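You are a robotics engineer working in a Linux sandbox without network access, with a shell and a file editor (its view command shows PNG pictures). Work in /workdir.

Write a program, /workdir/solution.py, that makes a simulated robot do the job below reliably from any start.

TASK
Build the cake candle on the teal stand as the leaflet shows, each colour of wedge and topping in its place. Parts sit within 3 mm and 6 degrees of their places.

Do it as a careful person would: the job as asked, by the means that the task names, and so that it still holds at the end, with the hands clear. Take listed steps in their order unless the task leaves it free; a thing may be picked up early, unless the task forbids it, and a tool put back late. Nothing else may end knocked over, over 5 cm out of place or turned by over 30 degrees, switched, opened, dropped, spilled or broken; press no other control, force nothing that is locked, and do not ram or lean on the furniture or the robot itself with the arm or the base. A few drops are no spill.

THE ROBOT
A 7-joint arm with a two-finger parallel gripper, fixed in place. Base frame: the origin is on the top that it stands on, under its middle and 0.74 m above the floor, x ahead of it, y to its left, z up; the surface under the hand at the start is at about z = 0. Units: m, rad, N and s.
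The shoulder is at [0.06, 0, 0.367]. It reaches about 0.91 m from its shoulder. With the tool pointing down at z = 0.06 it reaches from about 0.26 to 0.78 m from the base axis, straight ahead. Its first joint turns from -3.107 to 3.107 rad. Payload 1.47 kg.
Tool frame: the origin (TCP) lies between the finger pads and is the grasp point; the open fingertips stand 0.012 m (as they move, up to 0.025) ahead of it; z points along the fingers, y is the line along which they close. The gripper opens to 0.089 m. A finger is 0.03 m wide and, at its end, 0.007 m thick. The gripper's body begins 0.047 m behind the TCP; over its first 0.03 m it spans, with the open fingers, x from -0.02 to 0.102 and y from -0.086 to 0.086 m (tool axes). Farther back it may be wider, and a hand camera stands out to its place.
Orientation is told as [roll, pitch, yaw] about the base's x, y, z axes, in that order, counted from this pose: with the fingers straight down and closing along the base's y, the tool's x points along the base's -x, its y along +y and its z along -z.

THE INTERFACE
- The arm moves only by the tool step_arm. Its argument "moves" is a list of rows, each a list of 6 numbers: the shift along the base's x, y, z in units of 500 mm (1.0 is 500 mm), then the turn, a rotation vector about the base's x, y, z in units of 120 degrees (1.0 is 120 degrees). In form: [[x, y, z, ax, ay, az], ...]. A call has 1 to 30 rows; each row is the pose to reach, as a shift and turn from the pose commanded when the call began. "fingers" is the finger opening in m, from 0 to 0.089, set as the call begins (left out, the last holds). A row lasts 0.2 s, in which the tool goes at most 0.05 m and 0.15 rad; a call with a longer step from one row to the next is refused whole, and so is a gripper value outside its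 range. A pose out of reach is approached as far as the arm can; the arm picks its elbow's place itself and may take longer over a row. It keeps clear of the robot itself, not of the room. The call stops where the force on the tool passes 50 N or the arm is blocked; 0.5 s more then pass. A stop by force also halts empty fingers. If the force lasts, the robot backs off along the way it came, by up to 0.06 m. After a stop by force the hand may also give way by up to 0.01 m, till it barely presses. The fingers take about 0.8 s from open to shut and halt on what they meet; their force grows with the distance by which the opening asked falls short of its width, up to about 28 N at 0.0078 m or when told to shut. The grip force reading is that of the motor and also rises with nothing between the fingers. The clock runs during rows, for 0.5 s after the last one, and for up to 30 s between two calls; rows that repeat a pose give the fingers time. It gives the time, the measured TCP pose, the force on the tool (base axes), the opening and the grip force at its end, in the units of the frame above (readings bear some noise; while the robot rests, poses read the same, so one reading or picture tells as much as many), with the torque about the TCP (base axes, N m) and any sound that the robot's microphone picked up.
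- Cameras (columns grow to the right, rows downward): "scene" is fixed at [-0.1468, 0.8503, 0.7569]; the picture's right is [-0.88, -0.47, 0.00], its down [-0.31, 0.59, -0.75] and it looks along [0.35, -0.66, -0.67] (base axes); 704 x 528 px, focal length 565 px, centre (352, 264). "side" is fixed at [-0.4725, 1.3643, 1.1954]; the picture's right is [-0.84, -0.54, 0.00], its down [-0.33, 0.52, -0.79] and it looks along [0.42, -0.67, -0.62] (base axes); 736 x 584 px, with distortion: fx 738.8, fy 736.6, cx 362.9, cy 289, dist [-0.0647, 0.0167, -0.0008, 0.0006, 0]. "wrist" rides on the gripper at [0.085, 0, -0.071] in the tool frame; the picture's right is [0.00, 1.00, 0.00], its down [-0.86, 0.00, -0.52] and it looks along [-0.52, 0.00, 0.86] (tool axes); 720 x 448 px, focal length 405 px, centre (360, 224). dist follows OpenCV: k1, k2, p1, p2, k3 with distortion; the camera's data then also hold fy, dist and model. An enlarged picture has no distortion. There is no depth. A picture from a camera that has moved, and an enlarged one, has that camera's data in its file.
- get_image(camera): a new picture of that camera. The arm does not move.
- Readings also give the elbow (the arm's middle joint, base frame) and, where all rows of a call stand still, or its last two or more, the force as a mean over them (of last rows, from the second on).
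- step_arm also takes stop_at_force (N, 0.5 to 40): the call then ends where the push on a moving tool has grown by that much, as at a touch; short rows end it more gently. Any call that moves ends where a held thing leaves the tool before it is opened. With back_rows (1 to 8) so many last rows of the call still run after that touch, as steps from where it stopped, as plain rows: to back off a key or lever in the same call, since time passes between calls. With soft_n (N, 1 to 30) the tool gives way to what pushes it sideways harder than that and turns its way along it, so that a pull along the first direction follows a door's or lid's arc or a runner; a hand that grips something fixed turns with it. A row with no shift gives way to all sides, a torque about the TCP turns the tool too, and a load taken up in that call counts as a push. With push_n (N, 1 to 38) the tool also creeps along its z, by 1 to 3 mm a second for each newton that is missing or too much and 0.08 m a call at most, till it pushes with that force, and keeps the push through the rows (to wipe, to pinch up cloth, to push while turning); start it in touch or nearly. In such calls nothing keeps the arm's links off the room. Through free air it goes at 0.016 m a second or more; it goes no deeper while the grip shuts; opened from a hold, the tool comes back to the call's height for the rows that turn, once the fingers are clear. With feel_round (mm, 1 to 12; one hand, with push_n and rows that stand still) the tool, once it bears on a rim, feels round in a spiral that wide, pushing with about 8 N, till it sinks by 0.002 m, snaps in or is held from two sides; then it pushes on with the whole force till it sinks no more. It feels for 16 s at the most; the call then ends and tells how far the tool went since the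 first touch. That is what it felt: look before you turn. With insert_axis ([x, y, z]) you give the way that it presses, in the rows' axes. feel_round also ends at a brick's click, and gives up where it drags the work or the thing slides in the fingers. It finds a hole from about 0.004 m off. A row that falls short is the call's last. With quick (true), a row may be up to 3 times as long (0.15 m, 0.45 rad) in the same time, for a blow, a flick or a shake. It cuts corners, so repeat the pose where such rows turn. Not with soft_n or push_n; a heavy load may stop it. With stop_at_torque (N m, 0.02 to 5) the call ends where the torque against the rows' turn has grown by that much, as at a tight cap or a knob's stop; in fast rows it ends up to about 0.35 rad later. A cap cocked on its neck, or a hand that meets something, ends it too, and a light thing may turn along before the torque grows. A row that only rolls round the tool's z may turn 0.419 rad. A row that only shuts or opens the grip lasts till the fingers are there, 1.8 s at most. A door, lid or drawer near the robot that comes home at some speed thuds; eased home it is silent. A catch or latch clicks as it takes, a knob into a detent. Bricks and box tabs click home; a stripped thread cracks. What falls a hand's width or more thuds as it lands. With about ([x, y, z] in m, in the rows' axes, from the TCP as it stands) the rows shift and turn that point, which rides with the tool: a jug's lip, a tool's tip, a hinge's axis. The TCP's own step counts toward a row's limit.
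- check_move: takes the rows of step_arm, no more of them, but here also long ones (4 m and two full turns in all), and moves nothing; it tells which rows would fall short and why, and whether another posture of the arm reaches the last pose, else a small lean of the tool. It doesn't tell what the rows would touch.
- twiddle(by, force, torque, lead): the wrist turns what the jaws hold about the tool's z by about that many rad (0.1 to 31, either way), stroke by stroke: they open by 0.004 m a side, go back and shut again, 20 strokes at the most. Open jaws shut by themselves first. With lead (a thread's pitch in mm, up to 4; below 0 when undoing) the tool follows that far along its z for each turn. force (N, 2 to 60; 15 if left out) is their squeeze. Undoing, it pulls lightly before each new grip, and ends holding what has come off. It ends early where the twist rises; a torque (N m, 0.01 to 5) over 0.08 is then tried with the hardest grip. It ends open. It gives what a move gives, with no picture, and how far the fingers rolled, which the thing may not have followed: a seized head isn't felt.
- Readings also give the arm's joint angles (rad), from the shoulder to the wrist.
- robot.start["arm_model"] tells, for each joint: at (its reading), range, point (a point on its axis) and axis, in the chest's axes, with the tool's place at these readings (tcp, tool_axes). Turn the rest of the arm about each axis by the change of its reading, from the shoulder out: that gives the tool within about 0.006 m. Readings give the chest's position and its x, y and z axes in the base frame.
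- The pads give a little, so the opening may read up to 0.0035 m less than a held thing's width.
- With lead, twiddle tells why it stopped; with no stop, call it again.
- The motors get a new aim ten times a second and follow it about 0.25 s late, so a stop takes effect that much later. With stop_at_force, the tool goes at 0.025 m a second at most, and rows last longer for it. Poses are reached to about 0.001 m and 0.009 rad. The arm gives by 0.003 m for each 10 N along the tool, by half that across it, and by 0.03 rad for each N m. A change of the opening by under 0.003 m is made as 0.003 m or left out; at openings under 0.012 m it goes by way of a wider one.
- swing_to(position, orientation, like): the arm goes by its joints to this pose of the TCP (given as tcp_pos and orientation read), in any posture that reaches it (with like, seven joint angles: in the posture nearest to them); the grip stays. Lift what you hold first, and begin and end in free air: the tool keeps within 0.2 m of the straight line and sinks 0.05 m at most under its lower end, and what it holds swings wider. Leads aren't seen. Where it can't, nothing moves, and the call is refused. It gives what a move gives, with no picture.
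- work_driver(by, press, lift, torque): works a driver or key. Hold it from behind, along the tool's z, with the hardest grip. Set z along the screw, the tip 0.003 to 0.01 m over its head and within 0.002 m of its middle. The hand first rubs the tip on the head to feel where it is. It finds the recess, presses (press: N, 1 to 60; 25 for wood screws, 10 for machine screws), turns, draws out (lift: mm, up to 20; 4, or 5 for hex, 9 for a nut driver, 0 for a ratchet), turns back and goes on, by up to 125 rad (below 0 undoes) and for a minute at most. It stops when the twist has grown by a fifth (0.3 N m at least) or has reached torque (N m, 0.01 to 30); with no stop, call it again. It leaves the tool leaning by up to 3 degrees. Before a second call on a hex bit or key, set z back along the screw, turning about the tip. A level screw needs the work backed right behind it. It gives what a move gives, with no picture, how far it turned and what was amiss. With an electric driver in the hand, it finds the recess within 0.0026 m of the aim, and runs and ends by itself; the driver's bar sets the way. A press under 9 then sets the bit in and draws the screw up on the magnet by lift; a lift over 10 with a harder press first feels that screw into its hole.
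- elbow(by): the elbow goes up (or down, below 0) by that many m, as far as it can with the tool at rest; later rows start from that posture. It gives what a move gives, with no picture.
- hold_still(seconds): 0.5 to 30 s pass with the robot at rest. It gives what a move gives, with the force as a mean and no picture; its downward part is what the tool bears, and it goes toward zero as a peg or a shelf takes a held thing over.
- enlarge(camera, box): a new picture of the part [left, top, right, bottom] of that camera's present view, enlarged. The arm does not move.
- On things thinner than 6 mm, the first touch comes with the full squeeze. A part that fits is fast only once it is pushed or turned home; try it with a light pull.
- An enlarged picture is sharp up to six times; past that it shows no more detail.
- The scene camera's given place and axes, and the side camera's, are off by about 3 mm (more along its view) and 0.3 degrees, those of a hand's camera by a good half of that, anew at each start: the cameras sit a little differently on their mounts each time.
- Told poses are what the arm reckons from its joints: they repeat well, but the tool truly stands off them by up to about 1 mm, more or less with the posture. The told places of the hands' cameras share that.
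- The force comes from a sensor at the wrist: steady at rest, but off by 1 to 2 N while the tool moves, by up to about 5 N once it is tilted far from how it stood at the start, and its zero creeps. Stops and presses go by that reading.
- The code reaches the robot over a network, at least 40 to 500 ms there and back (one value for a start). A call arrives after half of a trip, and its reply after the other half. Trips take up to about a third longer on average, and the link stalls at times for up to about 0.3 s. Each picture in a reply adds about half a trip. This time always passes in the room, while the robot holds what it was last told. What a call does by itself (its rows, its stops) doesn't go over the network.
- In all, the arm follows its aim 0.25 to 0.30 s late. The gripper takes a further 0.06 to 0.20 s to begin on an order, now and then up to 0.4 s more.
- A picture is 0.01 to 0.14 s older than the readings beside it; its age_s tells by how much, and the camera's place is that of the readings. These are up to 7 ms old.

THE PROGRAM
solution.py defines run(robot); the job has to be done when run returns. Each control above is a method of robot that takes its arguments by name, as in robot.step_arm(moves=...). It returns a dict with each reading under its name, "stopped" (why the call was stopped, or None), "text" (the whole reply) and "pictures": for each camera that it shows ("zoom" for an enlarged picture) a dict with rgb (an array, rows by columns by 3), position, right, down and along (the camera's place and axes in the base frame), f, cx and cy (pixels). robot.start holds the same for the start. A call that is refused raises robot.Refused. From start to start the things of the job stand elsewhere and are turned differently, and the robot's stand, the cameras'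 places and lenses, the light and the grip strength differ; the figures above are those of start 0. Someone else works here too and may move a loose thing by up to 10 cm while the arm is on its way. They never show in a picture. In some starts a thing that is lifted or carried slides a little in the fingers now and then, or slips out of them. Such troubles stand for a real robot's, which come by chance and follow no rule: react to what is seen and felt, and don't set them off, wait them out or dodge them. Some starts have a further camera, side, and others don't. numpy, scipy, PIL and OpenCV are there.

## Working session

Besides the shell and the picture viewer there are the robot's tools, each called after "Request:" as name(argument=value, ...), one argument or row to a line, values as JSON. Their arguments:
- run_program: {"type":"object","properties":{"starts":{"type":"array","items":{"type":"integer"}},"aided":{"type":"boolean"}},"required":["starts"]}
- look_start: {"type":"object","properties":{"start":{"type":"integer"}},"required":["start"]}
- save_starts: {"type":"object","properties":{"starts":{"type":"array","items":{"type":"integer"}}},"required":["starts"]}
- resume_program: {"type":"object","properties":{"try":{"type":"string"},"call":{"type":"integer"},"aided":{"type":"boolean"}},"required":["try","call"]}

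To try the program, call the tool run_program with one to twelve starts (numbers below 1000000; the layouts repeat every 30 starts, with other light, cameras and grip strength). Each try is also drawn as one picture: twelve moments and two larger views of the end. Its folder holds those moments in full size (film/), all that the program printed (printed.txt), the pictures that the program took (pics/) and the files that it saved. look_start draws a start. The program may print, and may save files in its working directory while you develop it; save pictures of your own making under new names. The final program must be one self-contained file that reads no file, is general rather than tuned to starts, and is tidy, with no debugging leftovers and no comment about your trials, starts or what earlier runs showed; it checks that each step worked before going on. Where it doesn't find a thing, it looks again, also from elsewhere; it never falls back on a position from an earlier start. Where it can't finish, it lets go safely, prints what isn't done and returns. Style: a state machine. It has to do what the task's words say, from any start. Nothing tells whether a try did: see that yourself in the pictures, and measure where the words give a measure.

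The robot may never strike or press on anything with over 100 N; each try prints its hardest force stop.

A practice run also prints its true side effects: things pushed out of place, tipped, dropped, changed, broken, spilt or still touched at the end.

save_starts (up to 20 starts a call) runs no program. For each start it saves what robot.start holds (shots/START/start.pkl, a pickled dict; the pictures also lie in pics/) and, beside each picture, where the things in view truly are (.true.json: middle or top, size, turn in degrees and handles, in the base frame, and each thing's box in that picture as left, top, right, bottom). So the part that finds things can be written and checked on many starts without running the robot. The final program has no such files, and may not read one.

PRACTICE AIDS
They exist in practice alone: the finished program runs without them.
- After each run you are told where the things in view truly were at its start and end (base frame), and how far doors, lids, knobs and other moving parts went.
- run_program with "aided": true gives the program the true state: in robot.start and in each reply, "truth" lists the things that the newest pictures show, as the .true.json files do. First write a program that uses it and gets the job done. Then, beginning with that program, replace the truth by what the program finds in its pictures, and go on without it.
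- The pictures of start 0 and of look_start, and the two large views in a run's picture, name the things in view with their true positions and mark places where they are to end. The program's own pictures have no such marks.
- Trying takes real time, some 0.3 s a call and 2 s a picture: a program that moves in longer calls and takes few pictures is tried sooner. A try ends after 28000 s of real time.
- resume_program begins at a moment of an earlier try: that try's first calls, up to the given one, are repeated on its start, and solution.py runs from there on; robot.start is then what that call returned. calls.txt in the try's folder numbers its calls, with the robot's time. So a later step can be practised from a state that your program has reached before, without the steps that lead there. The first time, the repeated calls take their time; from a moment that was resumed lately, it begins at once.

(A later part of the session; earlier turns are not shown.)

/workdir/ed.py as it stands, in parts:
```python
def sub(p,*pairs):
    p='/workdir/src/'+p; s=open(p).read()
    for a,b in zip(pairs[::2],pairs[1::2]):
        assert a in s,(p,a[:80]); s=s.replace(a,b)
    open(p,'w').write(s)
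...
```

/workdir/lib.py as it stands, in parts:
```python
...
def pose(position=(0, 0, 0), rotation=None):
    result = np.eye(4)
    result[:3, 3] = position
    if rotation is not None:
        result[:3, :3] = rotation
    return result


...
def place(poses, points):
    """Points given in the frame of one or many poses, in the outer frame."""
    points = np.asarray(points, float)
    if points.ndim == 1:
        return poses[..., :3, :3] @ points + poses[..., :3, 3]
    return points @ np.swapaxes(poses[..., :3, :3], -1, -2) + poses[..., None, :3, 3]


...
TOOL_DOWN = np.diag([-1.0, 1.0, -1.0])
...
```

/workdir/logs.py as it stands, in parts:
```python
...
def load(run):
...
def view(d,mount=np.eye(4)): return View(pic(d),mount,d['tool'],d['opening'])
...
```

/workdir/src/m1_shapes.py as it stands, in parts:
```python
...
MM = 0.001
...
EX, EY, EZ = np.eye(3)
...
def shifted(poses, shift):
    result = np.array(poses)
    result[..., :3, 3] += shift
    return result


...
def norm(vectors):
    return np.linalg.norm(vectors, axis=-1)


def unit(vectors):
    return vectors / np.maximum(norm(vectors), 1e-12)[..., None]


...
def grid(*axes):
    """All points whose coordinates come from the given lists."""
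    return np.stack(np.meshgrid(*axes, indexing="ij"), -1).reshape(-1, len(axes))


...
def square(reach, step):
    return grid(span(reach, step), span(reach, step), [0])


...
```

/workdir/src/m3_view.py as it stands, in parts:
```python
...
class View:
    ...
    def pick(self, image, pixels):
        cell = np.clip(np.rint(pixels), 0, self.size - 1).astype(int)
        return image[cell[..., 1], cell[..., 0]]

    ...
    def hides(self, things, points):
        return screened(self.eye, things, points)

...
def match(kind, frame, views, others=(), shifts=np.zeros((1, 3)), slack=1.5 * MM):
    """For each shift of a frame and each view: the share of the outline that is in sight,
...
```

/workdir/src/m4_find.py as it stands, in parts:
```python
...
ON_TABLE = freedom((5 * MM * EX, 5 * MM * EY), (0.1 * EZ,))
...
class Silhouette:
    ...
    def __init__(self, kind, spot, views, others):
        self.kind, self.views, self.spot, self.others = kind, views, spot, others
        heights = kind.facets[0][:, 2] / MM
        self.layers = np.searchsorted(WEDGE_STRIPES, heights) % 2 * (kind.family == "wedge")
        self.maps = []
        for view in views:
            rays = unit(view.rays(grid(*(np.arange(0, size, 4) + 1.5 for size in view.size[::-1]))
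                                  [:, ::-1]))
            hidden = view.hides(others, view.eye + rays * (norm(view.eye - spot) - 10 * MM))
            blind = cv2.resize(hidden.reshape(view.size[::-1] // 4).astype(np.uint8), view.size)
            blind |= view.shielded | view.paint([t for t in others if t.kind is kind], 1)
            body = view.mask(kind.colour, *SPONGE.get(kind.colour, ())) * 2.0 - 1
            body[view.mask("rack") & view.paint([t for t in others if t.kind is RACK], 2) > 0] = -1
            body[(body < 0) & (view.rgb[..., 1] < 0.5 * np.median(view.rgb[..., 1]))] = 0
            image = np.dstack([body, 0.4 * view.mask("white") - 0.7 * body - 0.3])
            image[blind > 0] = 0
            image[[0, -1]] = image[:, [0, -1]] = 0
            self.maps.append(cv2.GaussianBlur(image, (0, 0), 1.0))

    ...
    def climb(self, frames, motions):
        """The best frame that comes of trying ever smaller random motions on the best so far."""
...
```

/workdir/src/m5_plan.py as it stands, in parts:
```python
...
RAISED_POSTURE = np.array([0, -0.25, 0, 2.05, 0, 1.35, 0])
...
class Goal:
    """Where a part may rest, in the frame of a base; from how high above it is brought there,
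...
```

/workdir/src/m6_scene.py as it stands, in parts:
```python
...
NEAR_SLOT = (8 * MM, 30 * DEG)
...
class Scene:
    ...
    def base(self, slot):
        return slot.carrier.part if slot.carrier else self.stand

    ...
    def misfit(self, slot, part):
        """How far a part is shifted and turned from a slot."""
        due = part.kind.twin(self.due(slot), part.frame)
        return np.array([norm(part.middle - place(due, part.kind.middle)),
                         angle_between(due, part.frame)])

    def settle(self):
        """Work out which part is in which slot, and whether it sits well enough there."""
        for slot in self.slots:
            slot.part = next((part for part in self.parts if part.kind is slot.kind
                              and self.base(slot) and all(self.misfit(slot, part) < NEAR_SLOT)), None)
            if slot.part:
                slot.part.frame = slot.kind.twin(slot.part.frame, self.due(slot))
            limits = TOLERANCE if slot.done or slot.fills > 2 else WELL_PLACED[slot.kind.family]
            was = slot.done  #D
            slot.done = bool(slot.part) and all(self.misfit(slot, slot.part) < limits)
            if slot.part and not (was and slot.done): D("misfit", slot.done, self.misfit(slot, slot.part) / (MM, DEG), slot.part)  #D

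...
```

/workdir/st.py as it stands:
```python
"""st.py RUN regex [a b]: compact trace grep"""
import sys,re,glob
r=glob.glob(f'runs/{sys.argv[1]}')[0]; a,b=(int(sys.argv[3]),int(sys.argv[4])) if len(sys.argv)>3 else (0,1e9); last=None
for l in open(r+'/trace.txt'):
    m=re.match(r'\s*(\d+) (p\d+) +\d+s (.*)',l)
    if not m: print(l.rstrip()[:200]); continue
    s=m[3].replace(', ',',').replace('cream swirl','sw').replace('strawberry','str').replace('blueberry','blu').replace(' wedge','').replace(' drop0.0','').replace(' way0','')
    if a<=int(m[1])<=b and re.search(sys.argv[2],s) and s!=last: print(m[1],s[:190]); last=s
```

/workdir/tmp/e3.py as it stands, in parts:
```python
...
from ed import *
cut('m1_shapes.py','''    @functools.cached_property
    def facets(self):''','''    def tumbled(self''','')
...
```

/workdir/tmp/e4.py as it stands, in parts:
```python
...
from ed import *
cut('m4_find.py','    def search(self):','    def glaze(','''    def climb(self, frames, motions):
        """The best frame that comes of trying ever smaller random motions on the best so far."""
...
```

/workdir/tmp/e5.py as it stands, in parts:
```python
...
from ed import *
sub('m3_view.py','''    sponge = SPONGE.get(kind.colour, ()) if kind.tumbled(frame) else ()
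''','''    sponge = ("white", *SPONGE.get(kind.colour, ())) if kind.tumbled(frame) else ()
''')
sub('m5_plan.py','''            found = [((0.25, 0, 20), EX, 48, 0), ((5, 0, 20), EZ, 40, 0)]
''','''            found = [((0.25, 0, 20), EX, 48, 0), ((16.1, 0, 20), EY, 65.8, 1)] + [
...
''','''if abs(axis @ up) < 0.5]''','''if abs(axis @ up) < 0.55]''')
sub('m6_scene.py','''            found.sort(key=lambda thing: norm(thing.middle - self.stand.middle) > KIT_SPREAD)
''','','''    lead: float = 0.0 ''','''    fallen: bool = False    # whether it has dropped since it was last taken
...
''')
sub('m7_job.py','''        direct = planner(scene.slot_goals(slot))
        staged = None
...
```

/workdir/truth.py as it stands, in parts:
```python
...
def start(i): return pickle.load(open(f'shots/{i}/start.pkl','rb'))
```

Request:
run_program(
  starts=[42,74,98,63,79,85],
  aided=true,
)

```text
start 42: the program ran to its end; ended at 965 s after 455 calls; force stops 0; side effects: none; picture: runs/018_start42/film.png
truly, at the start (base frame, m): pink wax cake wedge middle [0.748, 0.339, 0.024], turned 13.0 degrees; wax strawberry middle [0.22, 0.078, 0.018], turned -135.0 degrees; brown wax cake wedge middle [0.396, 0.358, 0.024], turned 157.0 degrees; wax cream swirl middle [0.295, 0.056, 0.017], turned 175.0 degrees; yellow wax cake wedge middle [0.522, 0.467, 0.024], turned -135.0 degrees; wax blueberry middle [0.349, -0.015, 0.013], turned -8.0 degrees; pink wax cake wedge middle [0.228, -0.129, 0.024], turned 64.0 degrees; wax strawberry middle [0.613, 0.281, 0.018], turned -76.0 degrees; brown wax cake wedge middle [0.566, 0.126, 0.024], turned 25.0 degrees; wax cream swirl middle [0.307, 0.26, 0.017], turned -73.0 degrees; yellow wax cake wedge middle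 [0.392, 0.072, 0.024], turned -105.0 degrees; wax blueberry middle [0.303, 0.327, 0.013], turned -69.0 degrees; cream centre candle middle [0.641, 0.374, 0.045], turned -149.0 degrees; purple wax flower middle [0.196, 0.13, 0.007], turned -63.0 degrees; teal cake stand middle [0.46, 0.219, 0.018], turned -135.0 degrees; topping rack middle [0.417, -0.021, 0.009], turned -135.0 degrees
truly, at the end (base frame, m): pink wax cake wedge middle [0.428, 0.252, 0.054], turned 135.0 degrees; wax strawberry middle [0.424, 0.255, 0.079], turned 16.0 degrees; brown wax cake wedge middle [0.505, 0.231, 0.054], turned 16.0 degrees; wax cream swirl middle [0.511, 0.232, 0.078], turned 10.0 degrees; yellow wax cake wedge middle [0.448, 0.175, 0.054], turned -105.0 degrees; wax blueberry middle [0.474, 0.27, 0.074], turned 142.0 degrees; pink wax cake wedge middle [0.493, 0.187, 0.054], turned -45.0 degrees; wax strawberry middle [0.498, 0.182, 0.079], turned 179.0 degrees; brown wax cake wedge middle [0.416, 0.208, 0.054], turned -165.0 degrees; wax cream swirl middle [0.411, 0.207, 0.078], turned -164.0 degrees; yellow wax cake wedge middle [0.472, 0.264, 0.054], turned 75.0 degrees; wax blueberry middle [0.447, 0.17, 0.074], turned -145.0 degrees; cream centre candle middle [0.461, 0.219, 0.075], turned -125.0 degrees; purple wax flower middle [0.46, 0.219, 0.105], turned -135.0 degrees; teal cake stand middle [0.46, 0.219, 0.018], turned -135.0 degrees; topping rack middle [0.417, -0.021, 0.009], turned -135.0 degrees
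The pink wedge slipped out of the fingers.
The pink wedge slipped out of the fingers.
The candle slipped out of the fingers.
The cake is built.

start 74: the program ran to its end; ended at 1150 s after 540 calls; force stops 0; side effects: none; picture: runs/018_start74/film.png
truly, at the start (base frame, m): pink wax cake wedge middle [0.662, 0.02, 0.024], turned 84.0 degrees; wax strawberry middle [0.246, -0.42, 0.012], turned -58.0 degrees; brown wax cake wedge middle [0.483, -0.055, 0.024], turned 22.0 degrees; wax cream swirl middle [0.289, -0.298, 0.017], turned 35.0 degrees; yellow wax cake wedge middle [0.739, -0.456, 0.024], turned -155.0 degrees; wax blueberry middle [0.132, -0.553, 0.013], turned 107.0 degrees; pink wax cake wedge middle [0.134, -0.282, 0.024], turned 163.0 degrees; wax strawberry middle [0.371, -0.052, 0.018], turned -78.0 degrees; brown wax cake wedge middle [0.64, -0.157, 0.024], turned -104.0 degrees; wax cream swirl middle [0.146, -0.178, 0.017], turned -14.0 degrees; yellow wax cake wedge middle [0.256, -0.205, 0.024], turned 11.0 degrees; wax blueberry middle [0.413, -0.35, 0.013], turned 131.0 degrees; cream centre candle middle [0.559, -0.25, 0.045], turned 120.0 degrees; purple wax flower middle [0.186, -0.077, 0.007], turned -78.0 degrees; teal cake stand middle [0.43, -0.22, 0.018], turned 180.0 degrees; leaflet middle [0.463, -0.53, 0.133], turned 178.0 degrees
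truly, at the end (base frame, m): pink wax cake wedge middle [0.43, -0.267, 0.054], turned -90.0 degrees; wax strawberry middle [0.43, -0.169, 0.079], turned 22.0 degrees; brown wax cake wedge middle [0.39, -0.198, 0.054], turned 150.0 degrees; wax cream swirl middle [0.384, -0.195, 0.078], turned -11.0 degrees; yellow wax cake wedge middle [0.39, -0.244, 0.054], turned -150.0 degrees; wax blueberry middle [0.475, -0.194, 0.074], turned 99.0 degrees; pink wax cake wedge middle [0.43, -0.175, 0.054], turned 90.0 degrees; wax strawberry middle [0.43, -0.272, 0.079], turned -33.0 degrees; brown wax cake wedge middle [0.471, -0.243, 0.054], turned -29.0 degrees; wax cream swirl middle [0.475, -0.246, 0.078], turned -43.0 degrees; yellow wax cake wedge middle [0.47, -0.198, 0.054], turned 30.0 degrees; wax blueberry middle [0.385, -0.246, 0.074], turned 117.0 degrees; cream centre candle middle [0.429, -0.221, 0.075], turned 138.0 degrees; purple wax flower middle [0.43, -0.221, 0.105], turned -121.0 degrees; teal cake stand middle [0.43, -0.22, 0.018], turned 180.0 degrees; topping rack middle [0.227, -0.369, 0.009], turned -179.0 degrees
The pink wedge slipped out of the fingers.
The brown wedge slipped out of the fingers.
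The candle slipped out of the fingers.
The cake is built.

start 98: the program ran to its end; ended at 1014 s after 444 calls; force stops 0; side effects: none; picture: runs/018_start98/film.png
truly, at the start (base frame, m): pink wax cake wedge middle [0.732, 0.128, 0.024], turned -90.0 degrees; wax strawberry middle [0.528, -0.068, 0.018], turned -118.0 degrees; brown wax cake wedge middle [0.258, 0.077, 0.024], turned -85.0 degrees; wax cream swirl middle [0.576, -0.001, 0.017], turned 27.0 degrees; yellow wax cake wedge middle [0.486, 0.108, 0.024], turned 26.0 degrees; wax blueberry middle [0.198, -0.039, 0.013], turned -163.0 degrees; pink wax cake wedge middle [0.158, -0.292, 0.024], turned 56.0 degrees; wax strawberry middle [0.316, -0.174, 0.018], turned -114.0 degrees; brown wax cake wedge middle [0.318, 0.209, 0.024], turned 103.0 degrees; wax cream swirl middle [0.331, -0.373, 0.017], turned 143.0 degrees; yellow wax cake wedge middle [0.183, -0.207, 0.024], turned -129.0 degrees; wax blueberry middle [0.274, -0.052, 0.013], turned 23.0 degrees; cream centre candle middle [0.564, 0.159, 0.045], turned -156.0 degrees; purple wax flower middle [0.232, -0.13, 0.007], turned -36.0 degrees; teal cake stand middle [0.389, 0.007, 0.018], turned -135.0 degrees; green dinner candle middle [0.725, 0.259, 0.067], turned -135.0 degrees
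truly, at the end (base frame, m): pink wax cake wedge middle [0.421, -0.025, 0.054], turned -45.0 degrees; wax strawberry middle [0.424, -0.029, 0.079], turned -70.0 degrees; brown wax cake wedge middle [0.434, 0.019, 0.054], turned 15.0 degrees; wax cream swirl middle [0.439, 0.02, 0.078], turned 43.0 degrees; yellow wax cake wedge middle [0.376, -0.037, 0.054], turned -104.0 degrees; wax blueberry middle [0.375, -0.043, 0.074], turned -18.0 degrees; pink wax cake wedge middle [0.355, 0.04, 0.054], turned 135.0 degrees; wax strawberry middle [0.35, 0.044, 0.079], turned 30.0 degrees; brown wax cake wedge middle [0.344, -0.006, 0.054], turned -165.0 degrees; wax cream swirl middle [0.338, -0.008, 0.078], turned 113.0 degrees; yellow wax cake wedge middle [0.401, 0.051, 0.054], turned 75.0 degrees; wax blueberry middle [0.402, 0.058, 0.074], turned 112.0 degrees; cream centre candle middle [0.389, 0.007, 0.075], turned 169.0 degrees; purple wax flower middle [0.388, 0.007, 0.105], turned -16.0 degrees; teal cake stand middle [0.389, 0.007, 0.018], turned -135.0 degrees; leaflet middle [0.639, -0.17, 0.133], turned -132.0 degrees
The yellow wedge slipped out of the fingers.
The yellow wedge slipped out of the fingers.
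The candle slipped out of the fingers.
The candle slipped out of the fingers.
The cake is built.

start 63: the program ran to its end; ended at 1030 s after 477 calls; force stops 0; side effects: none; picture: runs/018_start63/film.png
truly, at the start (base frame, m): pink wax cake wedge middle [0.468, 0.368, 0.024], turned -88.0 degrees; wax strawberry middle [0.503, 0.071, 0.012], turned -13.0 degrees; brown wax cake wedge middle [0.328, 0.31, 0.024], turned 20.0 degrees; wax cream swirl middle [0.639, 0.157, 0.017], turned -118.0 degrees; yellow wax cake wedge middle [0.628, 0.478, 0.024], turned 99.0 degrees; wax blueberry middle [0.407, -0.25, 0.013], turned 26.0 degrees; pink wax cake wedge middle [0.29, 0.173, 0.024], turned -101.0 degrees; wax strawberry middle [0.391, -0.043, 0.018], turned -48.0 degrees; brown wax cake wedge middle [0.634, 0.281, 0.024], turned -110.0 degrees; wax cream swirl middle [0.232, -0.1, 0.017], turned -170.0 degrees; yellow wax cake wedge middle [0.371, 0.039, 0.024], turned -122.0 degrees; wax blueberry middle [0.406, -0.179, 0.013], turned 133.0 degrees; cream centre candle middle [0.821, 0.282, 0.045], turned -116.0 degrees; purple wax flower middle [0.347, -0.079, 0.007], turned -39.0 degrees; teal cake stand middle [0.495, 0.184, 0.018], turned -135.0 degrees
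truly, at the end (base frame, m): pink wax cake wedge middle [0.462, 0.216, 0.054], turned 135.0 degrees; wax strawberry middle [0.458, 0.221, 0.079], turned -127.0 degrees; brown wax cake wedge middle [0.451, 0.172, 0.054], turned -165.0 degrees; wax cream swirl middle [0.545, 0.197, 0.078], turned -101.0 degrees; yellow wax cake wedge middle [0.482, 0.139, 0.054], turned -105.0 degrees; wax blueberry middle [0.508, 0.234, 0.074], turned 25.0 degrees; pink wax cake wedge middle [0.528, 0.151, 0.054], turned -45.0 degrees; wax strawberry middle [0.532, 0.147, 0.079], turned 162.0 degrees; brown wax cake wedge middle [0.539, 0.196, 0.054], turned 15.0 degrees; wax cream swirl middle [0.445, 0.171, 0.078], turned -63.0 degrees; yellow wax cake wedge middle [0.507, 0.228, 0.054], turned 75.0 degrees; wax blueberry middle [0.481, 0.133, 0.074], turned -3.0 degrees; cream centre candle middle [0.495, 0.183, 0.075], turned -62.0 degrees; purple wax flower middle [0.495, 0.183, 0.105], turned 106.0 degrees; teal cake stand middle [0.495, 0.184, 0.018], turned -135.0 degrees; leaflet middle [0.683, -0.03, 0.133], turned -132.0 degrees
The brown wedge slipped out of the fingers.
The yellow wedge slipped out of the fingers.
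The candle slipped out of the fingers.
The cake is built.

start 79: the program ran to its end; ended at 1059 s after 486 calls; force stops 0; side effects: none; picture: runs/018_start79/film.png
truly, at the start (base frame, m): pink wax cake wedge middle [0.678, 0.332, 0.024], turned 56.0 degrees; wax strawberry middle [0.402, 0.0, 0.018], turned 79.0 degrees; brown wax cake wedge middle [0.347, 0.156, 0.024], turned -32.0 degrees; wax cream swirl middle [0.631, 0.138, 0.017], turned -50.0 degrees; yellow wax cake wedge middle [0.424, 0.349, 0.024], turned 52.0 degrees; wax blueberry middle [0.447, -0.161, 0.013], turned 25.0 degrees; pink wax cake wedge middle [0.218, 0.081, 0.024], turned 125.0 degrees; wax strawberry middle [0.421, -0.015, 0.012], turned -55.0 degrees; brown wax cake wedge middle [0.72, 0.207, 0.024], turned 177.0 degrees; wax cream swirl middle [0.355, -0.218, 0.017], turned -132.0 degrees; yellow wax cake wedge middle [0.449, 0.098, 0.024], turned 87.0 degrees; wax blueberry middle [0.393, 0.235, 0.013], turned 117.0 degrees; cream centre candle middle [0.725, 0.505, 0.045], turned 140.0 degrees; purple wax flower middle [0.269, -0.032, 0.007], turned 110.0 degrees; teal cake stand middle [0.53, 0.219, 0.018], turned -135.0 degrees
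truly, at the end (base frame, m): pink wax cake wedge middle [0.496, 0.252, 0.054], turned 135.0 degrees; wax strawberry middle [0.492, 0.255, 0.079], turned 176.0 degrees; brown wax cake wedge middle [0.485, 0.208, 0.054], turned -165.0 degrees; wax cream swirl middle [0.479, 0.206, 0.078], turned -64.0 degrees; yellow wax cake wedge middle [0.518, 0.174, 0.054], turned -105.0 degrees; wax blueberry middle [0.544, 0.27, 0.074], turned 177.0 degrees; pink wax cake wedge middle [0.563, 0.187, 0.054], turned -45.0 degrees; wax strawberry middle [0.567, 0.183, 0.079], turned 110.0 degrees; brown wax cake wedge middle [0.575, 0.232, 0.054], turned 15.0 degrees; wax cream swirl middle [0.58, 0.233, 0.078], turned -57.0 degrees; yellow wax cake wedge middle [0.543, 0.264, 0.054], turned 75.0 degrees; wax blueberry middle [0.516, 0.169, 0.074], turned 73.0 degrees; cream centre candle middle [0.531, 0.219, 0.075], turned 0.0 degrees; purple wax flower middle [0.531, 0.219, 0.105], turned -15.0 degrees; teal cake stand middle [0.53, 0.219, 0.018], turned -135.0 degrees; topping rack middle [0.488, -0.021, 0.009], turned -135.0 degrees
The brown wedge slipped out of the fingers.
The pink wedge slipped out of the fingers.
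The candle slipped out of the fingers.
The cake is built.

start 85: the program ran to its end; ended at 1118 s after 586 calls; force stops 0; side effects: none; picture: runs/018_start85/film.png
truly, at the start (base frame, m): pink wax cake wedge middle [0.086, 0.512, 0.024], turned 150.0 degrees; wax strawberry middle [0.433, -0.008, 0.018], turned 109.0 degrees; brown wax cake wedge middle [0.246, 0.112, 0.024], turned 23.0 degrees; wax cream swirl middle [0.233, 0.033, 0.017], turned -108.0 degrees; yellow wax cake wedge middle [0.201, 0.654, 0.024], turned -87.0 degrees; wax blueberry middle [0.346, 0.103, 0.013], turned -169.0 degrees; pink wax cake wedge middle [0.184, 0.204, 0.024], turned -68.0 degrees; wax strawberry middle [0.146, 0.372, 0.018], turned 174.0 degrees; brown wax cake wedge middle [0.217, 0.546, 0.024], turned -6.0 degrees; wax cream swirl middle [0.565, 0.138, 0.017], turned 104.0 degrees; yellow wax cake wedge middle [0.3, 0.224, 0.024], turned -48.0 degrees; wax blueberry middle [0.384, 0.452, 0.013], turned -86.0 degrees; cream centre candle middle [0.35, 0.703, 0.045], turned 31.0 degrees; purple wax flower middle [0.381, -0.045, 0.007], turned 178.0 degrees; topping rack middle [0.41, 0.18, 0.009], turned -90.0 degrees; leaflet middle [0.577, 0.393, 0.133], turned -90.0 degrees
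truly, at the end (base frame, m): pink wax cake wedge middle [0.223, 0.38, 0.054], turned 179.0 degrees; wax strawberry middle [0.322, 0.381, 0.079], turned -161.0 degrees; brown wax cake wedge middle [0.293, 0.421, 0.054], turned 59.0 degrees; wax cream swirl middle [0.296, 0.427, 0.078], turned -49.0 degrees; yellow wax cake wedge middle [0.247, 0.419, 0.054], turned 120.0 degrees; wax blueberry middle [0.297, 0.333, 0.074], turned 57.0 degrees; pink wax cake wedge middle [0.317, 0.38, 0.054], turned 0.0 degrees; wax strawberry middle [0.217, 0.379, 0.079], turned 52.0 degrees; brown wax cake wedge middle [0.246, 0.34, 0.054], turned -120.0 degrees; wax cream swirl middle [0.244, 0.335, 0.078], turned -122.0 degrees; yellow wax cake wedge middle [0.294, 0.339, 0.054], turned -60.0 degrees; wax blueberry middle [0.243, 0.424, 0.074], turned 171.0 degrees; cream centre candle middle [0.27, 0.379, 0.075], turned 32.0 degrees; purple wax flower middle [0.271, 0.38, 0.105], turned -30.0 degrees; teal cake stand middle [0.27, 0.38, 0.018], turned -90.0 degrees; leaflet middle [0.577, 0.393, 0.133], turned -90.0 degrees
The brown wedge slipped out of the fingers.
The yellow wedge slipped out of the fingers.
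The candle slipped out of the fingers.
The cake is built.
```

```bash
cd /workdir; python3 score.py 018; grep -E 'split|replan|STOPPED|no route|TOUCHED|divert ' runs/018_*/trace.txt | sed 's/, /,/g; s/runs.018_start//; s/.trace.txt//' | cut -c1-190 | head -40
```

```text
018_start42 L12 OK (worst 1.9mm 1deg) | align1 inspe16 searc3 appro21 grip21 carry21 relea18 stop0 ref0  963s 214s
018_start63 L3 OK (worst 1.1mm 1deg) | align1 inspe14 searc3 appro23 grip22 carry21 relea18 stop0 ref2  1029s 221s
018_start74 L14 OK (worst 1.4mm 1deg) | align1 inspe23 searc6 appro25 grip23 carry23 relea20 stop0 ref1  1149s 258s
018_start79 L19 OK (worst 1.5mm 0deg) | align2 inspe15 searc3 appro23 grip22 carry23 relea19 stop0 ref2  1058s 207s
018_start85 L25 OK (worst 2.2mm 1deg) | align1 inspe19 searc3 appro24 grip24 carry35 relea21 stop0 ref1  1117s 235s
018_start98 L8 OK (worst 2.2mm 1deg) | align1 inspe16 searc4 appro21 grip20 carry22 relea16 stop1 ref0  1012s 249s
63:  13 p5      10s replan [0.23,-0.01,-0.32,1.81,0.22,1.44,-1.31] [-0.1,-0.01,0.01,1.81,0.23,1.44,-1.31]
63: 243 p47    132s split 4 [0.21,0.6,0.38,2.22,-0.66,-0.16,0.09] [0.57,0.17,-0.03,2.36,-1.1,0.43,1.78]
63: 307 p57    153s split 4 [0.01,0.42,0.09,2.22,0.2,0.61,-2.44] [0.24,0.56,-0.04,2.13,-0.76,1.41,2.78]
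74:  57 p16     56s split 4 [0.2,0.78,-0.03,1.64,-0.42,0.86,-1.04] [0.45,1.14,-0.11,1.29,-0.93,1.53,2.47]
79: 260 p52    123s divert [0.41,0.4,0.02]
79: 262 p52    123s split 4 [0.49,0.26,-0.07,2.53,0.87,-0.48,-0.38] [0.74,0.7,0.03,1.8,0.19,0.76,0.76]
79: 446 p87    192s split 4 [-0.04,0.33,0.0,2.32,0.06,0.5,1.34] [-0.16,0.62,0.07,1.94,1.27,1.31,-2.54]
85: 176 p37    102s split 4 [1.15,0.58,0.11,1.98,0.92,0.58,1.13] [0.94,1.04,0.1,1.39,0.84,1.36,-2.45]
85: 311 p61    135s divert [0.05,0.47,0.0]
98: 155 p33     99s replan [-0.74,-0.01,-0.32,2.79,-0.12,0.9,-1.53] [-1.05,-0.01,-0.01,2.78,-0.12,0.9,-1.53]
98: 243 p48    157s STOPPED step_arm stopped in row 4: the held thing left the tool; the commanded pose is now the measured one
```

```bash
cd /workdir; for r in 42 74 98 63 79 85; do echo == $r; python3 st.py 018_start$r 'DROP|SLIP|^plan <(pink|brown|yellow|candle)[^>]*t[1-9]' | sed 's/ERR //; s/ dy[-0-9.]*//; s/op[0-9]* //; s/goal //' | grep -v 'SLIP' | cut -c1-150; done
```

```text
== 42
35 DROP 0.25 20.07
111 DROP 0.49 45.33
119 plan <pink [397,142,24] t90 y40 up[-1.0,0.1,0.0] [1.0,0.5,0.4] t90> 6 None <cost3.6 w66 place0 [349,477,24] t90>
140 plan <pink [331,495,24] t91 y130 up[-1.0,-0.1,-0.0] [-1.0,0.1,0.5] t90> 6 None <cost10.5 w66 place59 [336,492,0] t0>
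221 DROP candle 0.62 57.85
== 74
35 DROP 0.17 27.13
48 plan <pink [639,29,24] t90 y86 up[-1.0,-0.0,0.0] [-1.6,0.3,0.0] t90> 0 None <cost8.5 w66 place70 [624,0,0] t0>
151 DROP 0.69 66.67
164 plan <brown [490,-228,52] t179 y-16 up[0.0,-0.0,-1.0] [-1.0,-0.5,-6.9] t1> 8 None <cost15.4 w66 place69 [579,-64,24] t90>
168 plan <brown [490,-227,60] t1 y-68 [-0.8,0.7,0.7] t1> 8 <cost1.0 w48 place1 [469,-243,30] t0> None
214 DROP candle 0.75 66.93
235 plan <candle [822,-113,21] t90 y-78 [-1.4,-0.3,0.0] t90> 12 None <cost6.5 w42 place17 [538,-16,21] t90>
238 plan <candle [822,-114,21] t90 y-78 [-1.2,-1.1,0.0] t90> 12 None <cost6.7 w42 place22 [538,-16,21] t90>
262 plan <candle [527,-58,21] t90 y-107 [-1.2,-0.5,1.0] t90> 12 None <cost5.4 w42 place80 [588,-96,0] t0>
== 98
71 DROP 0.18 32.76
189 DROP 0.78 69.09
198 plan <yellow [394,9,97] t10 y-148 [0.0,0.0,0.8] t10> 10 <cost8.2 w48 place33 [400,52,30] t0> None
226 DROP candle 0.47 42.57
== 63
55 DROP 0.76 25.15
66 plan <brown [493,129,57] t81 y-54 up[-1.0,0.1,0.2] [-0.6,-0.8,0.3] t81> 2 None <cost7.0 w66 place61 [468,396,0] t0>
179 DROP 0.60 63.87
195 plan <yellow [338,68,22] t90 y-59 up[0.5,0.9,0.0] [-0.5,-0.1,0.8] t90> 10 None <cost9.0 w40 place49 [470,367,24] t90>
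217 plan <yellow [481,388,24] t90 y60 up[1.0,0.0,0.0] [-0.3,0.8,0.0] t90> 10 None <cost5.4 w66 place58 [480,384,0] t0>
265 DROP candle 0.27 64.13
== 79
55 DROP 0.42 52.67
105 DROP 0.22 20.17
195 DROP candle 0.53 39.77
== 85
58 DROP 0.70 40.00
67 plan <brown [214,374,96] t11 y-12 [-1.1,-1.1,-0.6] t10> 2 <cost1.0 w48 place4 [247,338,30] t0> None
135 DROP 0.35 39.26
144 plan <yellow [314,365,56] t88 y-40 up[0.7,-0.7,0.0] [-0.1,-1.5,1.1] t88> 4 None <cost8.5 w40 place37 [153,565,24] t90>
166 plan <yellow [172,553,26] t90 y-39 up[1.0,0.0,-0.0] [0.7,-0.5,1.6] t90> 4 None <cost5.5 w66 place58 [168,552,0] t0>
369 DROP candle 0.76 36.74
378 plan <candle [322,529,23] t90 y78 [0.2,0.2,2.1] t90> 12 None <cost4.4 w42 place70 [168,552,0] t0>
```

```bash
cd /workdir; python3 st.py 018_start85 '^(plan|short|held|divert|room|misfit F|grip |cake)' 195 365 | sed 's/ERR //' | cut -c1-150; echo; python3 st.py 018_start79 '^[^-]' 245 290 | sed 's/ERR //' | cut -c1-150
```

```text
197 held 0.67 <yellow [294,338,115] t1 y-60 [-0.2,-1.1,1.3] t0 dy0.0> [0.4,0.82,-1.27] 0.73
197 cake 0.69 [-1.91,0.43,-0.51] <stand [268,379,17] t0 y-90 [-2.1,-1.2,-0.5] t0 dy-0.1>
197 room 3.83
200 short 2.02 [0.72,0.5,2.02]
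203 held 0.67 <yellow [291,339,113] t0 y-60 [-0.7,-1.6,1.5] t1 dy-0.3> [0.51,0.11,-0.47] 0.24
203 cake 0.70 [0.08,0.13,-0.36] <stand [268,379,18] t0 y-90 [-2.0,-1.1,-0.4] t0 dy-0.1>
203 room 3.19
206 short 2.75 [0.58,0.29,2.75]
209 held 0.66 <yellow [290,338,112] t0 y-60 [-0.7,-1.7,1.3] t1 dy0.2> [-0.35,0.0,0.49] 0.12
209 cake 0.69 [0.21,-0.01,-0.41] <stand [268,379,18] t0 y-90 [-1.8,-1.1,-0.4] t0 dy-0.1>
209 room 3.56
212 short 4.80 [1.41,0.25,4.8]
215 held 0.68 <yellow [291,339,113] t0 y-60 [-0.6,-1.3,1.3] t1 dy0.1> [-0.27,-0.16,0.13] 0.26
215 cake 0.67 [-0.2,0.05,-0.44] <stand [268,379,18] t0 y-90 [-2.0,-1.0,-0.4] t0 dy-0.1>
215 room 3.61
218 short 1.88 [0.32,0.38,1.88]
222 cake 0.75 [0.28,0.85,0.09] <stand [268,380,18] t0 y-90 [-1.7,-0.2,0.1] t0 dy-0.1>
222 cake 0.80 [-0.01,0.01,0.08] <stand [268,380,18] t0 y-90 [-1.6,-0.1,0.1] t0 dy-0.1>
222 misfit False [1.92,0.12] <yellow [291,338,54] t0 y-60 [-1.4,-0.1,-0.4] t0 dy-0.2>
225 cake 0.64 [1.9,-1.06,1.25] <stand [270,379,19] t0 y-90 [0.3,-1.1,1.2] t0 dy-0.1>
225 misfit False [1.95,0.17] <yellow [293,337,55] t0 y-60 [0.7,-1.3,0.7] t0 dy-0.3>
225 plan <yellow [293,337,55] t0 y-60 [0.7,-1.3,0.7] t0 dy-0.3> 4 <cost1.2 w48 op64 place0 goal [293,339,31] t0> None
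228 cake 0.74 [-1.06,-0.32,0.44] <stand [269,379,18] t0 y-90 [-0.8,-1.4,0.4] t0 dy-0.1>
232 grip 47.60 48.00 [-0.41,0.45,0.3]
235 held 0.66 <yellow [293,337,114] t1 y-61 [-0.2,-1.5,1.5] t0 dy0.4> [0.48,0.52,-1.03] 0.72
235 cake 0.70 [-1.33,0.34,-0.42] <stand [268,379,18] t0 y-90 [-2.1,-1.1,-0.4] t0 dy-0.1>
235 room 3.95
238 short 2.06 [0.89,0.75,2.06]
241 held 0.63 <yellow [291,338,112] t0 y-60 [-0.9,-1.7,1.5] t1 dy-0.3> [0.08,0.27,0.35] 0.22
241 cake 0.69 [0.06,0.26,-0.32] <stand [268,379,18] t0 y-90 [-2.1,-0.8,-0.3] t0 dy-0.1>
241 room 3.76
244 short 1.70 [0.07,-0.14,1.7]
248 cake 0.80 [0.7,0.75,0.08] <stand [269,380,18] t0 y-90 [-1.4,-0.1,0.1] t0 dy-0.1>
248 cake 0.81 [-0.01,0.01,0.07] <stand [269,380,18] t0 y-90 [-1.3,-0.1,0.1] t0 dy-0.1>
248 plan <pink [183,204,24] t0 y-68 [-1.1,-0.3,-0.5] t0 dy-0.4> 6 <cost1.4 w48 op64 place10 goal [315,380,30] t0> None
255 grip 47.60 48.00 [0.15,0.45,0.51]
259 held 0.76 <pink [315,380,115] t1 y-0 [0.0,-1.8,1.9] t0 dy-0.3> [0.12,-0.05,-1.65] 0.49
259 cake 0.63 [1.25,-1.61,0.7] <stand [270,378,19] t0 y-90 [-0.1,-1.7,0.7] t0 dy-0.1>
259 room 3.03
262 short 0.95 [0.2,0.51,0.95]
266 cake 0.82 [-1.49,0.27,0.2] <stand [268,379,18] t0 y-90 [-1.6,-1.5,0.2] t0 dy-0.1>
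266 cake 0.85 [-0.05,-0.01,0.15] <stand [268,378,18] t0 y-90 [-1.8,-1.8,0.2] t0 dy-0.1>
266 plan <brown [245,112,23] t0 y22 [-1.4,0.2,-0.5] t0 dy-1.5> 8 <cost3.0 w48 op64 way20 place20 goal [291,418,30] t0> None
273 grip 47.60 48.00 [0.45,-0.6,0.15]
276 held 0.47 <brown [291,419,115] t0 y60 [1.8,-0.7,0.8] t0 dy0.1> [0.34,-0.04,-0.93] 0.39
276 cake 0.67 [2.51,0.91,0.85] <stand [271,379,19] t0 y-90 [0.7,-0.9,0.9] t0 dy-0.1>
276 room 1.18
278 short 16.35 [0.19,0.2,16.35]
281 held 0.48 <brown [294,419,115] t0 y60 [2.0,-0.7,0.7] t1 dy0.0> [0.02,-0.1,-0.24] 0.19
281 cake 0.66 [0.01,-0.31,0.94] <stand [271,379,19] t0 y-90 [0.7,-1.2,0.9] t0 dy-0.1>
281 room 1.14
283 short 17.11 [-0.03,-0.14,17.11]
286 held 0.47 <brown [294,419,115] t0 y60 [2.1,-0.6,0.7] t0 dy-0.2> [0.08,0.03,0.16] 0.13
286 cake 0.65 [0.44,0.11,0.59] <stand [271,379,19] t0 y-90 [1.2,-1.1,0.6] t0 dy-0.1>
286 room 1.10
289 short 3.26 [0.29,0.34,3.26]
292 held 0.48 <brown [294,420,115] t0 y60 [1.4,-1.1,0.6] t0 dy-0.3> [-0.06,-0.09,-0.26] 0.12
292 cake 0.66 [-0.38,0.11,0.85] <stand [271,379,19] t0 y-90 [0.8,-1.0,0.9] t0 dy-0.1>
292 room 1.02
294 short 16.37 [-0.21,0.47,16.37]
297 held 0.46 <brown [294,419,114] t0 y60 [1.0,-0.6,0.7] t0 dy0.1> [0.26,-0.17,0.07] 0.07
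297 cake 0.65 [-0.23,-0.01,0.85] <stand [271,379,19] t0 y-90 [0.6,-1.0,0.9] t0 dy-0.1>
297 room 0.77
299 short 16.42 [0.15,0.08,16.42]
302 held 0.48 <brown [294,420,114] t0 y60 [1.1,-1.2,1.1] t0 dy-0.4> [-0.08,0.15,0.11] 0.01
302 cake 0.64 [0.22,-0.03,0.88] <stand [271,379,19] t0 y-90 [0.8,-1.0,0.9] t0 dy-0.1>
302 room 0.90
305 short 3.61 [0.93,-0.04,3.61]
308 held 0.48 <brown [294,419,114] t0 y60 [1.2,-1.0,1.2] t0 dy0.1> [0.03,0.22,-0.13] 0.10
308 cake 0.66 [-0.13,0.08,0.89] <stand [271,379,19] t0 y-90 [0.7,-0.9,0.9] t0 dy-0.1>
308 room 0.92
310 short 17.13 [0.04,-0.07,17.13]
311 divert [0.05,0.47,0.0]
313 held 0.52 <brown [47,468,83] t0 y60 [1.4,-1.0,1.2] t0 dy-0.3> [-0.43,0.08,-0.06] 0.10
313 room 15.00
316 short 1.61 [0.11,0.57,1.61]
319 plan <brown [48,468,24] t0 y59 [2.0,-0.6,-0.5] t0 dy-0.6> 8 <cost0.9 w48 op64 place0 goal [294,419,31] t0> None
326 grip 47.60 48.00 [0.23,-0.44,0.54]
329 held 0.59 <brown [296,418,115] t0 y59 [0.8,-0.7,0.3] t0 dy-0.5> [-1.93,0.08,-0.59] 0.28
329 cake 0.71 [0.12,0.1,0.58] <stand [271,379,19] t0 y-90 [0.8,-0.8,0.6] t0 dy-0.1>
329 room 5.42
332 short 0.09 [0.29,0.78,0.09]
336 cake 0.80 [-0.79,-0.4,0.84] <stand [270,379,19] t0 y-90 [0.0,-1.2,0.8] t0 dy-0.1>
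336 cake 0.86 [-0.07,-0.14,0.69] <stand [270,378,19] t0 y-90 [-0.2,-1.8,0.7] t0 dy-0.1>
336 misfit False [1.38,0.35] <brown [293,420,54] t0 y60 [0.5,-1.3,0.2] t0 dy-0.4>
339 cake 0.68 [-0.08,1.73,0.73] <stand [270,380,19] t0 y-90 [-0.2,-0.1,0.7] t0 dy-0.1>
339 plan <yellow [167,552,24] t0 y-9 [0.1,0.1,-0.5] t0 dy-0.4> 10 <cost8.4 w48 op64 place32 goal [247,420,31] t0> None
347 grip 47.60 48.00 [-0.19,0.24,0.09]
351 held 0.57 <yellow [246,420,116] t0 y120 [1.2,0.5,0.9] t0 dy-0.1> [-1.04,0.36,-0.59] 0.46
351 cake 0.66 [0.73,-0.2,0.92] <stand [270,380,19] t0 y-90 [0.5,-0.3,0.9] t0 dy-0.1>
351 room 0.34
354 short 0.92 [0.42,0.25,0.92]
358 cake 0.76 [0.13,-1.41,0.88] <stand [271,378,19] t0 y-90 [0.6,-1.7,0.9] t0 dy-0.1>
358 cake 0.80 [0.07,-0.11,0.75] <stand [271,378,19] t0 y-90 [0.9,-1.9,0.7] t0 dy-0.1>
358 plan <candle [350,702,45] t0 y-0 [0.4,-1.2,0.0] t0> 12 <cost0.5 w42 op58 place10 goal [271,378,31] t0> None

245 relocate 1 0.93 0.93 0.08 <str [435,396,13] t122 y170 [0.1,-0.1,1.0] t122>
249 relocate 2 0.94 0.93 0.30 <str [435,395,13] t122 y157 [-0.4,-0.8,1.0] t122>
249 plan <str [435,395,13] t122 y157 [-0.4,-0.8,1.0] t122> 1 None <cost9.8 w23 op39 place44 goal [559,70,22] t68>
252 relocate 3 0.96 0.93 0.34 <str [435,395,13] t122 y157 [-0.4,-0.5,1.0] t122>
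252 near True room 7.38
256 grip 23.10 22.90 [0.12,0.25,0.33]
260 held 0.69 <str [574,68,73] t68 y-9 [-0.6,-0.0,0.7] t68> [-0.29,-0.34,-0.08] 1.09
260 rack 0.24 <rack [487,-21,9] t0 y-135 [-1.1,0.1,-0.0] t0 dy-0.1>
260 divert [0.41,0.4,0.02]
262 REFUSED swing_to it found no way there; nothing moved
262 split 4 [0.49,0.26,-0.07,2.53,0.87,-0.48,-0.38] [0.74,0.7,0.03,1.8,0.19,0.76,0.76]
265 held 0.79 <str [428,397,59] t121 y-10 [-0.1,-0.4,1.5] t122> [-0.18,-0.02,0.1] 0.58
265 room 6.92
268 short 0.13 [0.64,0.02,0.13]
271 relocate 1 0.93 0.93 0.28 <str [428,396,13] t122 y-9 [0.1,-0.5,1.0] t122>
273 gone <str [401,0,17] t0 y144 [30.7,-6.2,5.5] t122>
273 relocate 4 0.59 0.00 0.37 <str [401,0,17] t0 y145 [31.4,-6.1,5.5] t122>
273 relocate 1 -0.02 -0.02 0.01 <str [388,6,13] t122 y-19 [17.9,0.3,1.0] t122>
273 found <str [369,6,13] t122 y131 [-0.6,-0.2,1.0] t122>
273 rack <rack [488,-21,9] t0 y45 [-0.4,0.1,0.0] t0 dy-0.1>
275 cake 0.77 [0.56,1.76,-0.27] <stand [530,220,18] t0 y-135 [0.4,0.9,-0.3] t0 dy-0.1>
275 cake 0.78 [0.02,0.05,-0.35] <stand [530,220,18] t0 y-135 [0.5,0.9,-0.3] t0 dy-0.1>
278 relocate 2 0.86 0.81 0.30 <str [428,396,13] t122 y-9 [-0.0,-1.2,1.0] t122>
278 plan <str [428,396,13] t122 y-9 [-0.0,-1.2,1.0] t122> 1 None <cost9.8 w23 op39 place44 goal [504,13,22] t68>
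281 relocate 3 0.91 0.93 0.33 <str [428,397,13] t122 y-9 [0.1,-0.5,1.0] t122>
281 near True room 7.35
285 grip 23.10 22.90 [0.05,0.26,-0.47]
289 held 0.67 <str [505,-4,73] t68 y-83 [0.1,0.2,-0.1] t67> [0.33,0.87,0.54] 1.15
289 rack 0.77 <rack [487,-21,9] t0 y45 [-0.8,-0.3,0.2] t0 dy-0.0>
289 room 0.50
```

```bash
cd /workdir; ls runs/018_start42 runs/018_start42/film | head -40; head -c 600 runs/018_start42/printed.txt; du -sh runs; df -h /workdir | tail -1; awk 'length>100{print FILENAME": "FNR": "length}' <(cat src/m[0-9]*.py | grep -v '#D$')
```

```text
runs/018_start42:
calls.txt
film
film.png
log.pkl
pics
printed.txt
solution.py
trace.txt

runs/018_start42/film:
00_0s.png
01_44s.png
02_90s.png
03_116s.png
04_166s.png
05_239s.png
06_334s.png
07_465s.png
08_642s.png
09_754s.png
10_888s.png
11_965s.png
The pink wedge slipped out of the fingers.
The pink wedge slipped out of the fingers.
The candle slipped out of the fingers.
The cake is built.
5.7G	runs
/dev/vda        252G  7.8G   74G  10% /
/dev/fd/63: 273: 102
/dev/fd/63: 766: 101
/dev/fd/63: 1068: 101
/dev/fd/63: 1142: 101
/dev/fd/63: 1436: 101
/dev/fd/63: 1849: 102
/dev/fd/63: 2462: 101
```

```bash
cd /workdir; python3 - <<'E'
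import glob,pickle,numpy as np,collections
from lib import *
C=collections.Counter(); F=[]; Mx=[]
for f in glob.glob('shots/*/start.pkl')+glob.glob('runs/01[3-8]*/log.pkl'):
    try: s=pickle.load(open(f,'rb'))
    except Exception: continue
    if isinstance(s,list): s=s[0][2]; sh=cv2.imdecode(s['pictures']['wrist']['rgb'],1).shape
    else: sh=s['pictures']['wrist']['rgb'].shape
    p=s['pictures']['wrist']; C[(sh,tuple(sorted(p)))]+=1; F.append((p['f'],p['cx'],p['cy']))
    tool=pose(s['tcp_pos'],Rotation.from_euler('xyz',s['orientation']).as_matrix()@TOOL_DOWN); Mx.append(place(np.linalg.inv(tool),np.array(p['position'])))
print(C); print(np.min(F,0),np.max(F,0),np.min(Mx,0),np.max(Mx,0))
E
cat src/m[0-9]*.py | grep -v '#D$' > tmp/final.py; awk 'length>100' tmp/final.py; python3 - <<'E'
import ast,re,collections
s=open('/workdir/tmp/final.py').read(); t=ast.parse(s)
words=collections.Counter(re.findall(r'\w+',s))
names=set()
for n in ast.walk(t):
    if isinstance(n,(ast.FunctionDef,ast.ClassDef)): names.add(n.name)
    if isinstance(n,ast.Name) and isinstance(n.ctx,ast.Store): names.add(n.id)
    if isinstance(n,ast.Attribute) and isinstance(n.ctx,ast.Store): names.add(n.attr)
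print([n for n in names if words[n]<2])
for f in ast.walk(t):
    if isinstance(f,ast.FunctionDef):
        st={n.id for n in ast.walk(f) if isinstance(n,ast.Name) and isinstance(n.ctx,ast.Store)}|{a.arg for a in f.args.args}; ld={n.id for n in ast.walk(f) if isinstance(n,ast.Name) and isinstance(n.ctx,ast.Load)}
        if st-ld-{'_','self'}: print(f.name,st-ld-{'_','self'})
E
```

```text
Counter({((448, 720, 3), ('age_s', 'along', 'cx', 'cy', 'down', 'f', 'position', 'rgb', 'right')): 76})
[405.2 360.  224. ] [405.2 360.  224. ] [ 0.08429923 -0.00069513 -0.0721    ] [ 0.08564346  0.0008264  -0.07099986]
        """The frame in which a topping is turned so and has its peg, or else its belly, in a hole."""
            coloured = np.isin(view.pick(view.labels, samples), numbers[:1] if side > 0 else numbers)
        return self.climb(np.concatenate([shifted(frames, shift) for shift in square(0.012, 0.006)]),
        sights, close = match(kind, thing.frame, views, others, square(1.2 * MM, 0.4 * MM), 1.1 * MM)
                ways.append([*first, last + share * (RAISED_POSTURE - last) * (0, 1, 1, 1, 1, 1, 0)])
                              and self.base(slot) and all(self.misfit(slot, part) < NEAR_SLOT)), None)
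        transfer.goal = Goal(scene.robot, shifted(part.frame, -part.level * EZ), transfer.goal.hover)
['retire', 'release', 'set_down', 'choose', 'grip', 'inspect', 'align', 'carry', 'check', 'survey', 'search', 'approach', 'divert']
```

```bash
cd /workdir; python3 - <<'E'
from ed import *
sub('m1_shapes.py','"""The frame in which a topping is turned so and has its peg, or else its belly, in a hole."""','"""The frame in which a topping so turned has its peg, or else its belly, in a hole."""')
sub('m3_view.py','''            coloured = np.isin(view.pick(view.labels, samples), numbers[:1] if side > 0 else numbers)
''','''            coloured = np.isin(view.pick(view.labels, samples),
                               numbers[:1] if side > 0 else numbers)
''')
sub('m4_find.py','''        return self.climb(np.concatenate([shifted(frames, shift) for shift in square(0.012, 0.006)]),
                          ON_TABLE)
''','''        frames = np.concatenate([shifted(frames, shift) for shift in square(12 * MM, 6 * MM)])
        return self.climb(frames, ON_TABLE)
''','''        sights, close = match(kind, thing.frame, views, others, square(1.2 * MM, 0.4 * MM), 1.1 * MM)
''','''        sights, close = match(kind, thing.frame, views, others, square(1.2, 0.4) * MM, 1.1 * MM)
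''','''            rays = unit(view.rays(grid(*(np.arange(0, size, 4) + 1.5 for size in view.size[::-1]))
                                  [:, ::-1]))
            hidden = view.hides(others, view.eye + rays * (norm(view.eye - spot) - 10 * MM))
            blind = cv2.resize(hidden.reshape(view.size[::-1] // 4).astype(np.uint8), view.size)
''','''            columns, rows = (np.arange(0, size, 4) + 1.5 for size in view.size)
            rays = unit(view.rays(grid(rows, columns)[:, ::-1]))
            hidden = view.hides(others, view.eye + rays * (norm(view.eye - spot) - 10 * MM))
            blind = cv2.resize(hidden.reshape(len(rows), -1).astype(np.uint8), view.size)
''')
sub('m5_plan.py','''                ways.append([*first, last + share * (RAISED_POSTURE - last) * (0, 1, 1, 1, 1, 1, 0)])
''','''                rise = (RAISED_POSTURE - last) * (0, 1, 1, 1, 1, 1, 0)
                ways.append([*first, last + share * rise])
''')
sub('m6_scene.py','''            slot.part = next((part for part in self.parts if part.kind is slot.kind
                              and self.base(slot) and all(self.misfit(slot, part) < NEAR_SLOT)), None)
''','''            fitting = [part for part in self.parts if part.kind is slot.kind and self.base(slot)]
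            slot.part = next((p for p in fitting if all(self.misfit(slot, p) < NEAR_SLOT)), None)
''')
sub('m7_job.py','''        transfer.goal = Goal(scene.robot, shifted(part.frame, -part.level * EZ), transfer.goal.hover)
''','''        below = shifted(part.frame, -part.level * EZ)
        transfer.goal = Goal(scene.robot, below, transfer.goal.hover)
''')
E
./build.sh final; awk 'length>100' solution.py; wc solution.py; grep -n 'D(' solution.py | grep -v KDTree | head; ./build.sh
```

```text
  2538  14731 121557 solution.py
```

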